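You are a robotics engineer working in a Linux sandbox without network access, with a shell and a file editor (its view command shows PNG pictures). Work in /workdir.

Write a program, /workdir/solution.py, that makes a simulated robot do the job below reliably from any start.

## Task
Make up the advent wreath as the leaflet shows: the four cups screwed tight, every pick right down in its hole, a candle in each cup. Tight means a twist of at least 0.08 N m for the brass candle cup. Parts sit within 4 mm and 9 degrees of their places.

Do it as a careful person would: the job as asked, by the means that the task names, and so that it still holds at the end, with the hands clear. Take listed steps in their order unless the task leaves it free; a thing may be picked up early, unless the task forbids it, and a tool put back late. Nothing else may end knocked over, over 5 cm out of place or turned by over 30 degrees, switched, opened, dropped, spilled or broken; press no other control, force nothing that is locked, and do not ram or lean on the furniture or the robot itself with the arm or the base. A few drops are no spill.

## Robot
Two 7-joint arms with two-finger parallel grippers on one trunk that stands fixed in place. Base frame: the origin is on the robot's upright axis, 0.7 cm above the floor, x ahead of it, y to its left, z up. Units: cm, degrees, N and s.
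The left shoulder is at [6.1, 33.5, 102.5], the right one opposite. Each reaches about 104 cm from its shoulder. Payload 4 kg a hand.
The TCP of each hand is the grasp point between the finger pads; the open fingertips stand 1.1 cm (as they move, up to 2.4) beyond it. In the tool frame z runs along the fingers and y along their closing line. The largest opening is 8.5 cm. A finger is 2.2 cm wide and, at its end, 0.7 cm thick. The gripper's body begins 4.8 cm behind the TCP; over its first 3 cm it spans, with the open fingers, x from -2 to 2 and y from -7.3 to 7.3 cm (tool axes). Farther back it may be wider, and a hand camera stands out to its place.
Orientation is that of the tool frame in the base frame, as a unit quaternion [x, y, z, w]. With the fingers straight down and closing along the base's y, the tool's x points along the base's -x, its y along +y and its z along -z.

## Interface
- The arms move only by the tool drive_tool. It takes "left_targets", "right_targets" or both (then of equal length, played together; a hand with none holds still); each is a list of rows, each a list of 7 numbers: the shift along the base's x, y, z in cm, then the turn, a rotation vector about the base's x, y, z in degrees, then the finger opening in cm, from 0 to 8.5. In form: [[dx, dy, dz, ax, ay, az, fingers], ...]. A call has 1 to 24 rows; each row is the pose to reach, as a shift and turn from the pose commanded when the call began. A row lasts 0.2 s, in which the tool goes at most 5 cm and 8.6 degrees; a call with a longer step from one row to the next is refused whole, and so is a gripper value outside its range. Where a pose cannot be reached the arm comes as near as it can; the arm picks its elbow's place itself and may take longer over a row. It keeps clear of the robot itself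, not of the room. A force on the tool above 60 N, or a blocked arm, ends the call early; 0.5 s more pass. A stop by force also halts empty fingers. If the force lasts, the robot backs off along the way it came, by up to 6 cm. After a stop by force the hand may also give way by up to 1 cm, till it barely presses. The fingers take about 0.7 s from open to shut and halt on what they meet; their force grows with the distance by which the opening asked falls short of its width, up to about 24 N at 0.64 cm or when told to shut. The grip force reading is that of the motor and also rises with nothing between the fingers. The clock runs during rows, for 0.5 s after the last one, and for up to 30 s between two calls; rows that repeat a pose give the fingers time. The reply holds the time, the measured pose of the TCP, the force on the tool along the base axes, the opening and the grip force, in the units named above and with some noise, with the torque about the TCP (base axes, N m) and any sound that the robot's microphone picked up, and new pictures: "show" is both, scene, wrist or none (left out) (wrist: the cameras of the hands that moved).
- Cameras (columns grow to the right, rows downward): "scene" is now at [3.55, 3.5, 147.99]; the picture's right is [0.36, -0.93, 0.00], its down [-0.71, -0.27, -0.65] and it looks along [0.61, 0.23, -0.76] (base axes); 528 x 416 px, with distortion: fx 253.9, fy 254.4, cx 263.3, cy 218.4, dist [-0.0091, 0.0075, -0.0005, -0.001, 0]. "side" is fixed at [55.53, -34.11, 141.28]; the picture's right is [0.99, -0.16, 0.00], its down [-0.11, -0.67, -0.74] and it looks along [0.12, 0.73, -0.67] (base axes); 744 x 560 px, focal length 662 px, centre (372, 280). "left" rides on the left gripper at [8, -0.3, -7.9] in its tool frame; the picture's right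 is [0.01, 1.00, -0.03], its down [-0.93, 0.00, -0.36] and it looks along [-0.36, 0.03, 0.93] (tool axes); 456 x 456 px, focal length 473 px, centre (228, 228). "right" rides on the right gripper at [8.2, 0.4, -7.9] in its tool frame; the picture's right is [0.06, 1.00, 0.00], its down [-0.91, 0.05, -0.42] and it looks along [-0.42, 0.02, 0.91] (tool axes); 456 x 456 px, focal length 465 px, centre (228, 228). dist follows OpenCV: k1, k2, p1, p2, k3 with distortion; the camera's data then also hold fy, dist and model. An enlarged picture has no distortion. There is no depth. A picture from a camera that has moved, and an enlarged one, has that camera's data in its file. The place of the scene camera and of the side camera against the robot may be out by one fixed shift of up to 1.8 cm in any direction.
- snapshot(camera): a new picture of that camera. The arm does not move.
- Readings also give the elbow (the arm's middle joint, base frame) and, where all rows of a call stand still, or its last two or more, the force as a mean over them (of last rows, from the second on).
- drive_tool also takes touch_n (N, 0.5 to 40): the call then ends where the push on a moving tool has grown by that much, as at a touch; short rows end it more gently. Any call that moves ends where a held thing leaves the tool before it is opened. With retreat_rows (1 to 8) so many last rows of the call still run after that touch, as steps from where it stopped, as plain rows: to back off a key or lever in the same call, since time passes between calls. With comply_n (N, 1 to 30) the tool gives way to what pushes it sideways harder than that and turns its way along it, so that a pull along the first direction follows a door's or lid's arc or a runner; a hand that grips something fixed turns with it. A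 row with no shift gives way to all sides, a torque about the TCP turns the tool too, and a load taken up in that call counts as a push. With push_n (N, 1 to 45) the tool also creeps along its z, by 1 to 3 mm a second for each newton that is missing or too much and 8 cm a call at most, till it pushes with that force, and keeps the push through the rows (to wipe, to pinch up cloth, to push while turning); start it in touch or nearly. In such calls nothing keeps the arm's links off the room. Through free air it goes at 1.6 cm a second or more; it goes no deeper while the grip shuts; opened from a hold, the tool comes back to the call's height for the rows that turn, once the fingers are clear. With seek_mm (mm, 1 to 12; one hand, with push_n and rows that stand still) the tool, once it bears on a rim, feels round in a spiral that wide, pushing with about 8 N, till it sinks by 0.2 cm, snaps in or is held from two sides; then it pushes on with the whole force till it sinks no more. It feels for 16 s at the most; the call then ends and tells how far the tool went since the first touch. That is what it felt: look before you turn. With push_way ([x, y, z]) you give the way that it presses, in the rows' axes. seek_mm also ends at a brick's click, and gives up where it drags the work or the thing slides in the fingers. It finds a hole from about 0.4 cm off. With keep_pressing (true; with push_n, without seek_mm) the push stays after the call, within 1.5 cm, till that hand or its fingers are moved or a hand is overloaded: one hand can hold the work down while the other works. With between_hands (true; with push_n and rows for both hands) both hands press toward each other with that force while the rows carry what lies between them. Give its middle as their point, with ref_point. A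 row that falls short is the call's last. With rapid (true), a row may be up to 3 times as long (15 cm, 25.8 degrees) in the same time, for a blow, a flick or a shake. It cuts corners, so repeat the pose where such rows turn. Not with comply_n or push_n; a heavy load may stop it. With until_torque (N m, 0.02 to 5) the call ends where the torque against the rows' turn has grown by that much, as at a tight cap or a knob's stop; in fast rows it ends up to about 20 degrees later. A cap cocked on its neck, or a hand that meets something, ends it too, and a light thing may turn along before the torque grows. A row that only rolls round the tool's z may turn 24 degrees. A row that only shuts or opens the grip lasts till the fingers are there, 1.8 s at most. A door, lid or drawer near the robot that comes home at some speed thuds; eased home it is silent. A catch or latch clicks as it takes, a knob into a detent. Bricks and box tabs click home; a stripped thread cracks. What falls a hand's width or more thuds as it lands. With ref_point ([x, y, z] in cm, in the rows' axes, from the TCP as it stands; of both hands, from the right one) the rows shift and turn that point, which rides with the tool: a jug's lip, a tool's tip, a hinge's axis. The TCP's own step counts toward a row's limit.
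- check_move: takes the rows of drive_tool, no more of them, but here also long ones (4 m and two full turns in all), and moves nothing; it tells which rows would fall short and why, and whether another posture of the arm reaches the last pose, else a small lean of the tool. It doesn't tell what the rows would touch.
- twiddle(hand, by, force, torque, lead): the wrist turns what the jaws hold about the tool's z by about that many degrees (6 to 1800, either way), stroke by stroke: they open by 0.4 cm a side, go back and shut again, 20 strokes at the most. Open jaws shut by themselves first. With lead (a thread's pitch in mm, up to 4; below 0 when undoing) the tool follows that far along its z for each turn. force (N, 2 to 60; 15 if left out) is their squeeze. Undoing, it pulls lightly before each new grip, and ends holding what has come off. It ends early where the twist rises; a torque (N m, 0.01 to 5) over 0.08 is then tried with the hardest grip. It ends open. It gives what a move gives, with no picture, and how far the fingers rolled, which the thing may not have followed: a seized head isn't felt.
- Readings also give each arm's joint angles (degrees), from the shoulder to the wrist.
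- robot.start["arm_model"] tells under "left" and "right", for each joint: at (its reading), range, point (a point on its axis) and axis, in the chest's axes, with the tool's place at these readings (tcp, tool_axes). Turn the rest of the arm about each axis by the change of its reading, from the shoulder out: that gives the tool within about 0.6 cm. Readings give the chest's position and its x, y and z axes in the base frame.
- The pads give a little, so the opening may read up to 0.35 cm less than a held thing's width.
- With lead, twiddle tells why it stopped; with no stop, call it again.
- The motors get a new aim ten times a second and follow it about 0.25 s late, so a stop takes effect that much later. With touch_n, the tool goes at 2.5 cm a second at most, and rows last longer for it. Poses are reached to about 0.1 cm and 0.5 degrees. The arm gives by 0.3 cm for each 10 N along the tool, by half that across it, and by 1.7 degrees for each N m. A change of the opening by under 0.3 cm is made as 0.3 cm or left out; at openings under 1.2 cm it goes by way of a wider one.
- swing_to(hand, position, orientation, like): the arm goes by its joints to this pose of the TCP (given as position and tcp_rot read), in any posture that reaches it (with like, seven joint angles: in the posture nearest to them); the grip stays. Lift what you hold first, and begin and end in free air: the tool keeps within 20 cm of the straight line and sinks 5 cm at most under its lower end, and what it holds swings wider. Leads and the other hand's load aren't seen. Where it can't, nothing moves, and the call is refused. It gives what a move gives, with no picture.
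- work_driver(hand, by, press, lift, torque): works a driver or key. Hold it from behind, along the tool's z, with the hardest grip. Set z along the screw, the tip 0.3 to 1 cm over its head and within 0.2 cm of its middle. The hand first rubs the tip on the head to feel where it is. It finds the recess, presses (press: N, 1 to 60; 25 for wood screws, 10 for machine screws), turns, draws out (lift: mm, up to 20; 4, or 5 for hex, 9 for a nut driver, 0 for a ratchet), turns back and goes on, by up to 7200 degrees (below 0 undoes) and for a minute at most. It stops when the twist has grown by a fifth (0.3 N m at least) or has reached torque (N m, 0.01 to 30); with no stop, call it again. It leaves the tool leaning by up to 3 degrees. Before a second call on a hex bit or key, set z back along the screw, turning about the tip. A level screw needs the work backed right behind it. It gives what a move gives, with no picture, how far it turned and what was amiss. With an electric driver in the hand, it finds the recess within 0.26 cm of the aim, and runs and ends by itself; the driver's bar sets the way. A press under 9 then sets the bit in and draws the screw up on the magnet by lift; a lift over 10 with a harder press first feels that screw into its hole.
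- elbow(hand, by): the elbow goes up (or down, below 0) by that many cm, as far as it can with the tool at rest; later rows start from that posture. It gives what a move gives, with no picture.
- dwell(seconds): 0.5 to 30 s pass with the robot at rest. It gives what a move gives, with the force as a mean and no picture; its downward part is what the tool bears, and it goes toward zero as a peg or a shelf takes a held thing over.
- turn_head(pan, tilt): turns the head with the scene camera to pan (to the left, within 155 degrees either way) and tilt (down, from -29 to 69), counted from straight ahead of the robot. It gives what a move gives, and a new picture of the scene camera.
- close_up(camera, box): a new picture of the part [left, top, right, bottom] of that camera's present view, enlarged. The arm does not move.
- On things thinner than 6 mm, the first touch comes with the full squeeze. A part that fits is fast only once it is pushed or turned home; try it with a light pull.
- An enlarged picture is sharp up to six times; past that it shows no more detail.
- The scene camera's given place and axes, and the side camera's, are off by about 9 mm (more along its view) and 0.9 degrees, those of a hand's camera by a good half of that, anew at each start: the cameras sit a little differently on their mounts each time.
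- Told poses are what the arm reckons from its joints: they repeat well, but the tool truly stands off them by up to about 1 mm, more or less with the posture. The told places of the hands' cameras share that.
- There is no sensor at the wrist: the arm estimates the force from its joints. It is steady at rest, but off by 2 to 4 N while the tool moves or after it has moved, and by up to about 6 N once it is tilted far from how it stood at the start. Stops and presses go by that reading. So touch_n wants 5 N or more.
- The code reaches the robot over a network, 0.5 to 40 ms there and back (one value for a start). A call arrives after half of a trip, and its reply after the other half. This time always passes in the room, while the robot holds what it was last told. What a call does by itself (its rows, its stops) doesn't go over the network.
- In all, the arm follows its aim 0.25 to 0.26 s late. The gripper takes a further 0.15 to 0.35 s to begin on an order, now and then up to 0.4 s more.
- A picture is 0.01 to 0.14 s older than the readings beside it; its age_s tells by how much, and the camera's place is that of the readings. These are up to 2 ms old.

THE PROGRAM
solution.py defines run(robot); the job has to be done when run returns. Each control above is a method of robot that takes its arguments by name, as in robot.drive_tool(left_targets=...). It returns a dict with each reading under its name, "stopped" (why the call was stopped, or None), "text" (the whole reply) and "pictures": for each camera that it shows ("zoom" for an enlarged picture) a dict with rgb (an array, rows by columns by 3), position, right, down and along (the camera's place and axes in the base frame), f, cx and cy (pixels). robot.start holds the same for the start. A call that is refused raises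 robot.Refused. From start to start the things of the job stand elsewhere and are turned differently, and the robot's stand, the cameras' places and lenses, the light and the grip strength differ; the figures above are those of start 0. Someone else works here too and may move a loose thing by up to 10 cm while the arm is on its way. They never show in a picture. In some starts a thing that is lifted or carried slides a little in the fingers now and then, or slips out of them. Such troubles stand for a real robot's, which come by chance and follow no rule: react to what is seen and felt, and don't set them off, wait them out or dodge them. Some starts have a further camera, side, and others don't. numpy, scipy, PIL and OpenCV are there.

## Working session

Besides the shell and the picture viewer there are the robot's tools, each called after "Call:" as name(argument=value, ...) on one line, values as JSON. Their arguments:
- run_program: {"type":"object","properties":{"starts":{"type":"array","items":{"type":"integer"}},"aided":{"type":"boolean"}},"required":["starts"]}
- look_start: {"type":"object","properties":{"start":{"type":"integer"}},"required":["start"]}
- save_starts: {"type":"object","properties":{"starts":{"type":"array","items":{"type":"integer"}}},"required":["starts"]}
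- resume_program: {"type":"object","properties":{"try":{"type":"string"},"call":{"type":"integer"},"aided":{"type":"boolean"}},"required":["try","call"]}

Start 0 reads:
time_s: 0.0
left_position: [46.51, 42.05, 103.42]
left_tcp_rot: [0.0, 1.0, -0.001, 0.001]
left_ft_force: [0.0, 0.0, 0.0]
left_wrist_torque: [0.0, 0.0, 0.0]
left_width: 8.52
left_grip_force: 0.1
left_joint angles: [9.8, 16.3, 30.2, 91.3, -8.5, 74.6, -158.3]
left_elbow: [18.09, 31.6, 142.81]
right_position: [45.6, -5.91, 99.13]
right_tcp_rot: [0.0, 1.0, 0.0, 0.0]
right_ft_force: [0.0, 0.0, 0.0]
right_wrist_torque: [0.0, 0.0, 0.0]
right_width: 8.52
right_grip_force: 0.1
right_joint angles: [20.7, 27.5, -21.2, 82.8, 10.1, 71.6, 137.1]
right_elbow: [24.2, -26.7, 139.9]
chest position: [-0.0, 0.01, 102.48]
chest axes: [[1.0, 0.0001, 0.0], [-0.0001, 1.0, 0.0], [0.0, 0.0, 1.0]]
head pan, tilt: [20.9, 49.1]
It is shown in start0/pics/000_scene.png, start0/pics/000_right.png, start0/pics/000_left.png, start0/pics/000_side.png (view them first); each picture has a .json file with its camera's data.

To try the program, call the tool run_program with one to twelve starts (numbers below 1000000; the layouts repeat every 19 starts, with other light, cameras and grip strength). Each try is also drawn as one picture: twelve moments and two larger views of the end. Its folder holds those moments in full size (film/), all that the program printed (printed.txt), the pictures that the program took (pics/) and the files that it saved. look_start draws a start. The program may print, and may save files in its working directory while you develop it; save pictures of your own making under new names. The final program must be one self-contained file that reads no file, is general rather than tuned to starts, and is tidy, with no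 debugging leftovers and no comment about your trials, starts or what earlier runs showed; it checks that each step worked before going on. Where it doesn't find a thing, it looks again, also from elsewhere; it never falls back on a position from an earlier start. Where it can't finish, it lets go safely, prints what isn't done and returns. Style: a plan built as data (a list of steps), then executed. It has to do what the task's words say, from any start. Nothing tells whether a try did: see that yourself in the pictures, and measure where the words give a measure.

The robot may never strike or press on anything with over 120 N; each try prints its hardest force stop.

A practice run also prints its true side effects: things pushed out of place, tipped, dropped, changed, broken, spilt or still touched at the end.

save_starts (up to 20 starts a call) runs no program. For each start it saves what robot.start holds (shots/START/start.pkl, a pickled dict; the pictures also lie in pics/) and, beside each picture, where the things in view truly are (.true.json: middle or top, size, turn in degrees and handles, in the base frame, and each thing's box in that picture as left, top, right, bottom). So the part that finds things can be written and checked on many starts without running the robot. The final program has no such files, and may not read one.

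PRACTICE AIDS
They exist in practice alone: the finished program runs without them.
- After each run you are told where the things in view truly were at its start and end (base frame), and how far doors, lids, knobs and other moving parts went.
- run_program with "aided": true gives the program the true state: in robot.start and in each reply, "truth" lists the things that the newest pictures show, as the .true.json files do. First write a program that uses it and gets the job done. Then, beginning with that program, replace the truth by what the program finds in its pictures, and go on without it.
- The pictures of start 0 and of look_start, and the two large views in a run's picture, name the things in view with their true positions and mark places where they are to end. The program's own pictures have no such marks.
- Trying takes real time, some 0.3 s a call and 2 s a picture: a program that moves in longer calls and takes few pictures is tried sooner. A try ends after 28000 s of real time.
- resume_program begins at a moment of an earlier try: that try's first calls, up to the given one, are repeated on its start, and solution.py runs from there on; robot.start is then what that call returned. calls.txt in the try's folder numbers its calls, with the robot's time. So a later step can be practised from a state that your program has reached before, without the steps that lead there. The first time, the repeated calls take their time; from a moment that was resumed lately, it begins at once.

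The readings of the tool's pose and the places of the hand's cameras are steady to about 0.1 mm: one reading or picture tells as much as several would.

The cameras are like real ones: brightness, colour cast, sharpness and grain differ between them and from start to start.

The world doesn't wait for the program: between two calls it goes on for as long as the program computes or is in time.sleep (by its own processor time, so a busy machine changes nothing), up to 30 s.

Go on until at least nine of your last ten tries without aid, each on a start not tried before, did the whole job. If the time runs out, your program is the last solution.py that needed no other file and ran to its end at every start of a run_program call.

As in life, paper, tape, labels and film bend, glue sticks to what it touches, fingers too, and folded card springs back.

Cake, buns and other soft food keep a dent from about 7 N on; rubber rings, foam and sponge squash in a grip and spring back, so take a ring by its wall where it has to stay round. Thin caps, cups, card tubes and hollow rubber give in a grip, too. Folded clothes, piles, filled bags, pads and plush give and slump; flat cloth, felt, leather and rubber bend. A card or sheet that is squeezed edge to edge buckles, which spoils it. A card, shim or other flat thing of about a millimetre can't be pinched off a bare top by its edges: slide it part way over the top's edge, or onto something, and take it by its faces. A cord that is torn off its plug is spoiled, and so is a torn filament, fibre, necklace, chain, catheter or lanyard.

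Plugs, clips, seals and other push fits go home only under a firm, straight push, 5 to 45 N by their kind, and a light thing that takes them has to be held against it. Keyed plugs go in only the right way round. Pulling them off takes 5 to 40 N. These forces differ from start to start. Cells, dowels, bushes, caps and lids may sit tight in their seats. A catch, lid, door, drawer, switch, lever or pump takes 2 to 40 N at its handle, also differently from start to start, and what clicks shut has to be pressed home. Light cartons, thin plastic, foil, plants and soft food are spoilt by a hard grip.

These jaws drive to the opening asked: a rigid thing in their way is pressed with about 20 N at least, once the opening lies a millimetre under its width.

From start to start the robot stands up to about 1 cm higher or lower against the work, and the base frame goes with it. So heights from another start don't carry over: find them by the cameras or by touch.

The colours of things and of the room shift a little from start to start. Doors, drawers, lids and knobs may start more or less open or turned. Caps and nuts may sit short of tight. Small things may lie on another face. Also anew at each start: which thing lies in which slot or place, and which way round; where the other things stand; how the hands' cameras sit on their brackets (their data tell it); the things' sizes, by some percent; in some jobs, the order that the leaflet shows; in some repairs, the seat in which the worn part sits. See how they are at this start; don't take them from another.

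```bash
cd /workdir; ls -laR . | head -50; for f in start0/pics/*.json; do echo $f; cat $f; echo; done; nproc; python3 -c "import cv2, scipy, numpy; print(cv2.__version__, scipy.__version__, numpy.__version__)"
```

```text
.:
total 16
drwxr-xr-x  4 agent agent 4096 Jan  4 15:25 .
drwxr-xr-x 22 root  root  4096 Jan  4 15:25 ..
drwxr-xr-x  2 agent agent 4096 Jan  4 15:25 pics
drwxr-xr-x  3 agent agent 4096 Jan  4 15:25 start0

./pics:
total 8
drwxr-xr-x 2 agent agent 4096 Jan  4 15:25 .
drwxr-xr-x 4 agent agent 4096 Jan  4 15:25 ..

./start0:
total 12
drwxr-xr-x 3 agent agent 4096 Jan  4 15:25 .
drwxr-xr-x 4 agent agent 4096 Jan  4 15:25 ..
drwxr-xr-x 2 agent agent 4096 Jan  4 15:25 pics

./start0/pics:
total 1428
drwxr-xr-x 2 agent agent   4096 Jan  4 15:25 .
drwxr-xr-x 3 agent agent   4096 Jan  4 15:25 ..
-rw-r--r-- 1 agent agent    195 Jan  1  1970 000_left.json
-rw-r--r-- 1 agent agent 270275 Jan  1  1970 000_left.png
-rw-r--r-- 1 agent agent    196 Jan  1  1970 000_right.json
-rw-r--r-- 1 agent agent 224713 Jan  1  1970 000_right.png
-rw-r--r-- 1 agent agent    272 Jan  1  1970 000_scene.json
-rw-r--r-- 1 agent agent 338707 Jan  1  1970 000_scene.png
-rw-r--r-- 1 agent agent    197 Jan  1  1970 000_side.json
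-rw-r--r-- 1 agent agent 601789 Jan  1  1970 000_side.png
start0/pics/000_left.json
{"position": [38.4, 41.71, 111.21], "right": [-0.0091, 0.9995, 0.0322], "down": [0.9314, -0.0033, 0.3641], "along": [0.364, 0.0333, -0.9308], "f": 473.4, "cx": 228.0, "cy": 228.0, "age_s": 0.034}
start0/pics/000_right.json
{"position": [37.44, -5.57, 107.06], "right": [-0.0593, 0.9982, 0.0006], "down": [0.9072, 0.0536, 0.4173], "along": [0.4165, 0.0253, -0.9088], "f": 465.1, "cx": 228.0, "cy": 228.0, "age_s": 0.036}
start0/pics/000_scene.json
{"position": [3.55, 3.5, 147.99], "right": [0.3567, -0.9342, 0.0], "down": [-0.7064, -0.2698, -0.6543], "along": [0.6113, 0.2334, -0.7562], "f": 253.9, "cx": 263.3, "cy": 218.4, "fy": 254.4, "dist": [-0.0091, 0.0075, -0.0005, -0.001, 0], "model": "radial", "age_s": 0.047}
start0/pics/000_side.json
{"position": [55.53, -34.11, 141.28], "right": [0.9867, -0.1623, 0.0], "down": [-0.1095, -0.6656, -0.7382], "along": [0.1198, 0.7285, -0.6745], "f": 662.5, "cx": 372.0, "cy": 280.0, "age_s": 0.038}
2
4.12.0 1.16.1 2.3.5
```

View /workdir/start0/pics/000_scene.png

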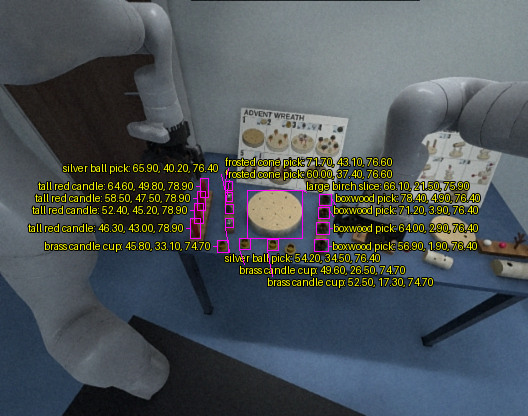

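View /workdir/start0/pics/000_right.png

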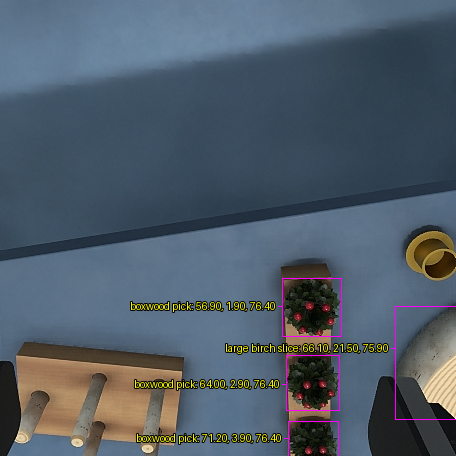

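View /workdir/start0/pics/000_left.png

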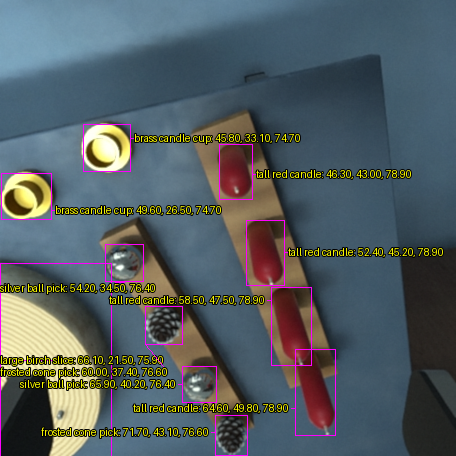

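View /workdir/start0/pics/000_side.png

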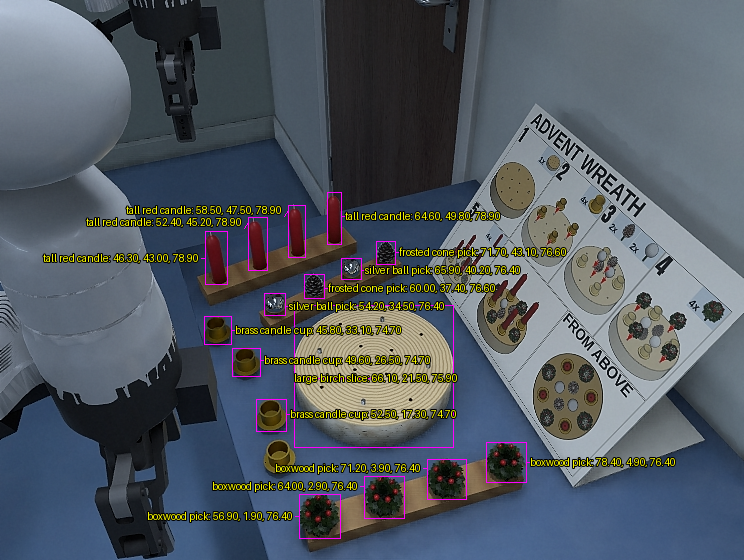

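Call:
save_starts(starts=[0,1,2,3,4,5,6,7,8,9,10,11,12,13,14,15,16,17,18,19])

```text
shots/0: start.pkl, pics/000_scene.true.json, pics/000_right.true.json, pics/000_left.true.json, pics/000_side.true.json
shots/1: start.pkl, pics/000_scene.true.json, pics/000_right.true.json, pics/000_left.true.json, pics/000_side.true.json
shots/2: start.pkl, pics/000_scene.true.json, pics/000_right.true.json, pics/000_left.true.json, pics/000_side.true.json
shots/3: start.pkl, pics/000_scene.true.json, pics/000_right.true.json, pics/000_left.true.json, pics/000_side.true.json
shots/4: start.pkl, pics/000_scene.true.json, pics/000_right.true.json, pics/000_left.true.json, pics/000_side.true.json
shots/5: start.pkl, pics/000_scene.true.json, pics/000_right.true.json, pics/000_left.true.json, pics/000_side.true.json
shots/6: start.pkl, pics/000_scene.true.json, pics/000_right.true.json, pics/000_left.true.json, pics/000_side.true.json
shots/7: start.pkl, pics/000_scene.true.json, pics/000_right.true.json, pics/000_left.true.json, pics/000_side.true.json
shots/8: start.pkl, pics/000_scene.true.json, pics/000_right.true.json, pics/000_left.true.json, pics/000_side.true.json
shots/9: start.pkl, pics/000_scene.true.json, pics/000_right.true.json, pics/000_left.true.json, pics/000_side.true.json
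shots/10: start.pkl, pics/000_scene.true.json, pics/000_right.true.json, pics/000_left.true.json, pics/000_side.true.json
shots/11: start.pkl, pics/000_scene.true.json, pics/000_right.true.json, pics/000_left.true.json, pics/000_side.true.json
shots/12: start.pkl, pics/000_scene.true.json, pics/000_right.true.json, pics/000_left.true.json, pics/000_side.true.json
shots/13: start.pkl, pics/000_scene.true.json, pics/000_right.true.json, pics/000_left.true.json, pics/000_side.true.json
shots/14: start.pkl, pics/000_scene.true.json, pics/000_right.true.json, pics/000_left.true.json, pics/000_side.true.json
shots/15: start.pkl, pics/000_scene.true.json, pics/000_right.true.json, pics/000_left.true.json, pics/000_side.true.json
shots/16: start.pkl, pics/000_scene.true.json, pics/000_right.true.json, pics/000_left.true.json, pics/000_side.true.json
shots/17: start.pkl, pics/000_scene.true.json, pics/000_right.true.json, pics/000_left.true.json, pics/000_side.true.json
shots/18: start.pkl, pics/000_scene.true.json, pics/000_right.true.json, pics/000_left.true.json, pics/000_side.true.json
shots/19: start.pkl, pics/000_scene.true.json, pics/000_right.true.json, pics/000_left.true.json, pics/000_side.true.json
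```

```bash
cd /workdir; ls -R shots | head -40; cat shots/0/pics/*.true.json | head -150
```

```text
shots:
0
1
10
11
12
13
14
15
16
17
18
19
2
3
4
5
6
7
8
9

shots/0:
pics
start.pkl

shots/0/pics:
000_left.json
000_left.png
000_left.true.json
000_right.json
000_right.png
000_right.true.json
000_scene.json
000_scene.png
000_scene.true.json
000_side.json
000_side.png
000_side.true.json

{"time_s": 0.0, "things": [{"name": "large birch slice", "centre": [66.1, 21.5, 75.9], "size": [20.4, 20.4, 5.4], "yaw": -65.0, "tilt": 0, "foot_top_z": [73.3, 78.6], "box": [0, 263, 111, 456]}, {"name": "tall red candle", "centre": [46.3, 43.0, 78.9], "size": [2.0, 1.9, 10.2], "yaw": -130.0, "tilt": 0, "foot_top_z": [73.8, 84.0], "box": [219, 144, 252, 199]}, {"name": "tall red candle", "centre": [52.4, 45.2, 78.9], "size": [2.0, 1.9, 10.2], "yaw": 21.0, "tilt": 0, "foot_top_z": [73.8, 84.0], "box": [246, 220, 284, 285]}, {"name": "tall red candle", "centre": [58.5, 47.5, 78.9], "size": [2.0, 1.9, 10.2], "yaw": -51.0, "tilt": 0, "foot_top_z": [73.8, 84.0], "box": [271, 287, 311, 365]}, {"name": "tall red candle", "centre": [64.6, 49.8, 78.9], "size": [2.0, 1.9, 10.2], "yaw": -179.0, "tilt": 0, "foot_top_z": [73.8, 84.0], "box": [295, 349, 335, 435]}, {"name": "silver ball pick", "centre": [54.2, 34.5, 76.4], "size": [3.0, 3.0, 5.1], "yaw": -155.0, "tilt": 0, "foot_top_z": [73.8, 78.9], "box": [105, 244, 143, 281]}, {"name": "boxwood pick", "centre": [56.9, 1.9, 76.4], "size": [4.1, 3.9, 5.1], "yaw": -156.0, "tilt": 0, "foot_top_z": [73.8, 78.9]}, {"name": "frosted cone pick", "centre": [60.0, 37.4, 76.6], "size": [3.0, 3.0, 5.7], "yaw": -109.0, "tilt": 0, "foot_top_z": [73.8, 79.5], "box": [145, 306, 182, 344]}, {"name": "boxwood pick", "centre": [64.0, 2.9, 76.4], "size": [4.1, 3.9, 5.1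], "yaw": 159.0, "tilt": 0, "foot_top_z": [73.8, 78.9]}, {"name": "silver ball pick", "centre": [65.9, 40.2, 76.4], "size": [3.0, 3.0, 5.1], "yaw": 174.0, "tilt": 0, "foot_top_z": [73.8, 78.9], "box": [182, 366, 216, 402]}, {"name": "boxwood pick", "centre": [71.2, 3.9, 76.4], "size": [4.1, 3.9, 5.1], "yaw": 157.0, "tilt": 0, "foot_top_z": [73.8, 78.9]}, {"name": "frosted cone pick", "centre": [71.7, 43.1, 76.6], "size": [3.0, 3.0, 5.7], "yaw": -80.0, "tilt": 0, "foot_top_z": [73.8, 79.5], "box": [215, 415, 247, 455]}, {"name": "boxwood pick", "centre": [78.4, 4.9, 76.4], "size": [4.1, 3.9, 5.1], "yaw": 170.0, "tilt": 0, "foot_top_z": [73.8, 78.9]}, {"name": "brass candle cup", "centre": [45.8, 33.1, 74.7], "size": [3.7, 3.7, 3.0], "yaw": -163.0, "tilt": 0, "foot_top_z": [73.3, 76.2], "box": [83, 124, 130, 171]}, {"name": "brass candle cup", "centre": [49.6, 26.5, 74.7], "size": [3.7, 3.7, 3.0], "yaw": 176.0, "tilt": 0, "foot_top_z": [73.3, 76.2], "box": [1, 173, 51, 219]}, {"name": "brass candle cup", "centre": [52.5, 17.3, 74.7], "size": [3.7, 3.7, 3.0], "yaw": -94.0, "tilt": 0, "foot_top_z": [73.3, 76.2]}]}{"time_s": 0.0, "things": [{"name": "large birch slice", "centre": [66.1, 21.5, 75.9], "size": [20.4, 20.4, 5.4], "yaw": -65.0, "tilt": 0, "foot_top_z": [73.3, 78.6], "box": [395, 306, 456, 419]}, {"name": "tall red candle", "centre": [46.3, 43.0, 78.9], "size": [2.0, 1.9, 10.2], "yaw": -130.0, "tilt": 0, "foot_top_z": [73.8, 84.0]}, {"name": "tall red candle", "centre": [52.4, 45.2, 78.9], "size": [2.0, 1.9, 10.2], "yaw": 21.0, "tilt": 0, "foot_top_z": [73.8, 84.0]}, {"name": "tall red candle", "centre": [58.5, 47.5, 78.9], "size": [2.0, 1.9, 10.2], "yaw": -51.0, "tilt": 0, "foot_top_z": [73.8, 84.0]}, {"name": "tall red candle", "centre": [64.6, 49.8, 78.9], "size":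 [2.0, 1.9, 10.2], "yaw": -179.0, "tilt": 0, "foot_top_z": [73.8, 84.0]}, {"name": "silver ball pick", "centre": [54.2, 34.5, 76.4], "size": [3.0, 3.0, 5.1], "yaw": -155.0, "tilt": 0, "foot_top_z": [73.8, 78.9]}, {"name": "boxwood pick", "centre": [56.9, 1.9, 76.4], "size": [4.1, 3.9, 5.1], "yaw": -156.0, "tilt": 0, "foot_top_z": [73.8, 78.9], "box": [282, 278, 341, 336]}, {"name": "frosted cone pick", "centre": [60.0, 37.4, 76.6], "size": [3.0, 3.0, 5.7], "yaw": -109.0, "tilt": 0, "foot_top_z": [73.8, 79.5]}, {"name": "boxwood pick", "centre": [64.0, 2.9, 76.4], "size": [4.1, 3.9, 5.1], "yaw": 159.0, "tilt": 0, "foot_top_z": [73.8, 78.9], "box": [286, 355, 339, 410]}, {"name": "silver ball pick", "centre": [65.9, 40.2, 76.4], "size": [3.0, 3.0, 5.1], "yaw": 174.0, "tilt": 0, "foot_top_z": [73.8, 78.9]}, {"name": "boxwood pick", "centre": [71.2, 3.9, 76.4], "size": [4.1, 3.9, 5.1], "yaw": 157.0, "tilt": 0, "foot_top_z": [73.8, 78.9], "box": [288, 421, 338, 456]}, {"name": "frosted cone pick", "centre": [71.7, 43.1, 76.6], "size": [3.0, 3.0, 5.7], "yaw": -80.0, "tilt": 0, "foot_top_z": [73.8, 79.5]}, {"name": "boxwood pick", "centre": [78.4, 4.9, 76.4], "size": [4.1, 3.9, 5.1], "yaw": 170.0, "tilt": 0, "foot_top_z": [73.8, 78.9]}, {"name": "brass candle cup", "centre": [45.8, 33.1, 74.7], "size": [3.7, 3.7, 3.0], "yaw": -163.0, "tilt": 0, "foot_top_z": [73.3, 76.2]}, {"name": "brass candle cup", "centre": [49.6, 26.5, 74.7], "size": [3.7, 3.7, 3.0], "yaw": 176.0, "tilt": 0, "foot_top_z": [73.3, 76.2]}, {"name": "brass candle cup", "centre": [52.5, 17.3, 74.7], "size": [3.7, 3.7, 3.0], "yaw": -94.0, "tilt": 0, "foot_top_z": [73.3, 76.2]}]}{"time_s": 0.0, "things": [{"name": "large birch slice", "centre": [66.1, 21.5, 75.9], "size": [20.4, 20.4, 5.4], "yaw": -65.0, "tilt":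 0, "foot_top_z": [73.3, 78.6], "box": [247, 190, 302, 238]}, {"name": "tall red candle", "centre": [46.3, 43.0, 78.9], "size": [2.0, 1.9, 10.2], "yaw": -130.0, "tilt": 0, "foot_top_z": [73.8, 84.0], "box": [190, 218, 200, 238]}, {"name": "tall red candle", "centre": [52.4, 45.2, 78.9], "size": [2.0, 1.9, 10.2], "yaw": 21.0, "tilt": 0, "foot_top_z": [73.8, 84.0], "box": [194, 203, 203, 223]}, {"name": "tall red candle", "centre": [58.5, 47.5, 78.9], "size": [2.0, 1.9, 10.2], "yaw": -51.0, "tilt": 0, "foot_top_z": [73.8, 84.0], "box": [197, 191, 205, 210]}, {"name": "tall red candle", "centre": [64.6, 49.8, 78.9], "size": [2.0, 1.9, 10.2], "yaw": -179.0, "tilt": 0, "foot_top_z": [73.8, 84.0], "box": [200, 178, 208, 197]}, {"name": "silver ball pick", "centre": [54.2, 34.5, 76.4], "size": [3.0, 3.0, 5.1], "yaw": -155.0, "tilt": 0, "foot_top_z": [73.8, 78.9], "box": [225, 218, 233, 227]}, {"name": "boxwood pick", "centre": [56.9, 1.9, 76.4], "size": [4.1, 3.9, 5.1], "yaw": -156.0, "tilt": 0, "foot_top_z": [73.8, 78.9], "box": [314, 239, 328, 251]}, {"name": "frosted cone pick", "centre": [60.0, 37.4, 76.6], "size": [3.0, 3.0, 5.7], "yaw": -109.0, "tilt": 0, "foot_top_z": [73.8, 79.5], "box": [225, 204, 233, 213]}, {"name": "boxwood pick", "centre": [64.0, 2.9, 76.4], "size": [4.1, 3.9, 5.1], "yaw": 159.0, "tilt": 0, "foot_top_z": [73.8, 78.9], "box": [316, 222, 329, 234]}, {"name": "silver ball pick", "centre": [65.9, 40.2, 76.4], "size": [3.0, 3.0, 5.1], "yaw": 174.0, "tilt": 0, "foot_top_z": [73.8, 78.9], "box": [225, 192, 232, 201]}, {"name": "boxwood pick", "centre": [71.2, 3.9, 76.4], "size": [4.1, 3.9, 5.1], "yaw": 157.0, "tilt": 0, "foot_top_z": [73.8, 78.9], "box": [318, 207, 329, 218]}, {"name": "frosted cone pick", "centre": [71.7, 43.1, 76.6], "size": [3.0, 3.0,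 5.7], "yaw": -80.0, "tilt": 0, "foot_top_z": [73.8, 79.5], "box": [225, 181, 232, 190]}, {"name": "boxwood pick", "centre": [78.4, 4.9, 76.4], "size": [4.1, 3.9, 5.1], "yaw": 170.0, "tilt": 0, "foot_top_z": [73.8, 78.9], "box": [319, 194, 331, 205]}, {"name": "brass candle cup", "centre": [45.8, 33.1, 74.7], "size": [3.7, 3.7, 3.0], "yaw": -163.0, "tilt": 0, "foot_top_z": [73.3, 76.2], "box": [217, 240, 228, 252]}, {"name": "brass candle cup", "centre": [49.6, 26.5, 74.7], "size": [3.7, 3.7, 3.0], "yaw": 176.0, "tilt": 0, "foot_top_z": [73.3, 76.2], "box": [239, 238, 250, 249]}, {"name": "brass candle cup", "centre": [52.5, 17.3, 74.7], "size": [3.7, 3.7, 3.0], "yaw": -94.0, "tilt": 0, "foot_top_z": [73.3, 76.2], "box": [267, 239, 278, 250]}]}{"time_s": 0.0, "things": [{"name": "large birch slice", "centre": [66.1, 21.5, 75.9], "size": [20.4, 20.4, 5.4], "yaw": -65.0, "tilt": 0, "foot_top_z": [73.3, 78.6], "box": [294, 305, 453, 447]}, {"name": "tall red candle", "centre": [46.3, 43.0, 78.9], "size": [2.0, 1.9, 10.2], "yaw": -130.0, "tilt": 0, "foot_top_z": [73.8, 84.0], "box": [205, 231, 227, 284]}, {"name": "tall red candle", "centre": [52.4, 45.2, 78.9], "size": [2.0, 1.9, 10.2], "yaw": 21.0, "tilt": 0, "foot_top_z": [73.8, 84.0], "box": [248, 217, 267, 270]}, {"name": "tall red candle", "centre": [58.5, 47.5, 78.9], "size": [2.0, 1.9, 10.2], "yaw": -51.0, "tilt": 0, "foot_top_z": [73.8, 84.0], "box": [288, 205, 305, 257]}, {"name": "tall red candle", "centre": [64.6, 49.8, 78.9], "size": [2.0, 1.9, 10.2], "yaw": -179.0, "tilt": 0, "foot_top_z": [73.8, 84.0], "box": [327, 192, 341, 244]}, {"name": "silver ball pick", "centre": [54.2, 34.5, 76.4], "size": [3.0, 3.0, 5.1], "yaw": -155.0, "tilt": 0, "foot_top_z": [73.8, 78.9], "box": [264, 293, 285, 315]}, {"name": "boxwood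 pick", "centre": [56.9, 1.9, 76.4], "size": [4.1, 3.9, 5.1], "yaw": -156.0, "tilt": 0, "foot_top_z": [73.8, 78.9], "box": [299, 494, 340, 538]}, {"name": "frosted cone pick", "centre": [60.0, 37.4, 76.6], "size": [3.0, 3.0, 5.7], "yaw": -109.0, "tilt": 0, "foot_top_z": [73.8, 79.5], "box": [304, 274, 324, 298]}, {"name": "boxwood pick", "centre": [64.0, 2.9, 76.4], "size": [4.1, 3.9, 5.1], "yaw": 159.0, "tilt": 0, "foot_top_z": [73.8, 78.9], "box": [364, 476, 404, 518]}, {"name": "silver ball pick", "centre": [65.9, 40.2, 76.4], "size": [3.0, 3.0, 5.1], "yaw": 174.0, "tilt": 0, "foot_top_z": [73.8, 78.9], "box": [341, 258, 361, 279]}, {"name": "boxwood pick", "centre": [71.2, 3.9, 76.4], "size": [4.1, 3.9, 5.1], "yaw": 157.0, "tilt": 0, "foot_top_z": [73.8, 78.9], "box": [427, 459, 466, 499]}, {"name": "frosted cone pick", "centre": [71.7, 43.1, 76.6], "size": [3.0, 3.0, 5.7], "yaw": -80.0, "tilt": 0, "foot_top_z": [73.8, 79.5], "box": [376, 241, 395, 264]}, {"name": "boxwood pick", "centre": [78.4, 4.9, 76.4], "size": [4.1, 3.9, 5.1], "yaw": 170.0, "tilt": 0, "foot_top_z": [73.8, 78.9], "box": [486, 442, 526, 482]}, {"name": "brass candle cup", "centre": [45.8, 33.1, 74.7], "size": [3.7, 3.7, 3.0], "yaw": -163.0, "tilt": 0, "foot_top_z": [73.3, 76.2], "box": [204, 316, 231, 344]}, {"name": "brass candle cup", "centre": [49.6, 26.5, 74.7], "size": [3.7, 3.7, 3.0], "yaw": 176.0, "tilt": 0, "foot_top_z": [73.3, 76.2], "box": [232, 348, 260, 376]}, {"name": "brass candle cup", "centre": [52.5, 17.3, 74.7], "size": [3.7, 3.7, 3.0], "yaw": -94.0, "tilt": 0, "foot_top_z": [73.3, 76.2], "box": [256, 399, 286, 431]}]}
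```

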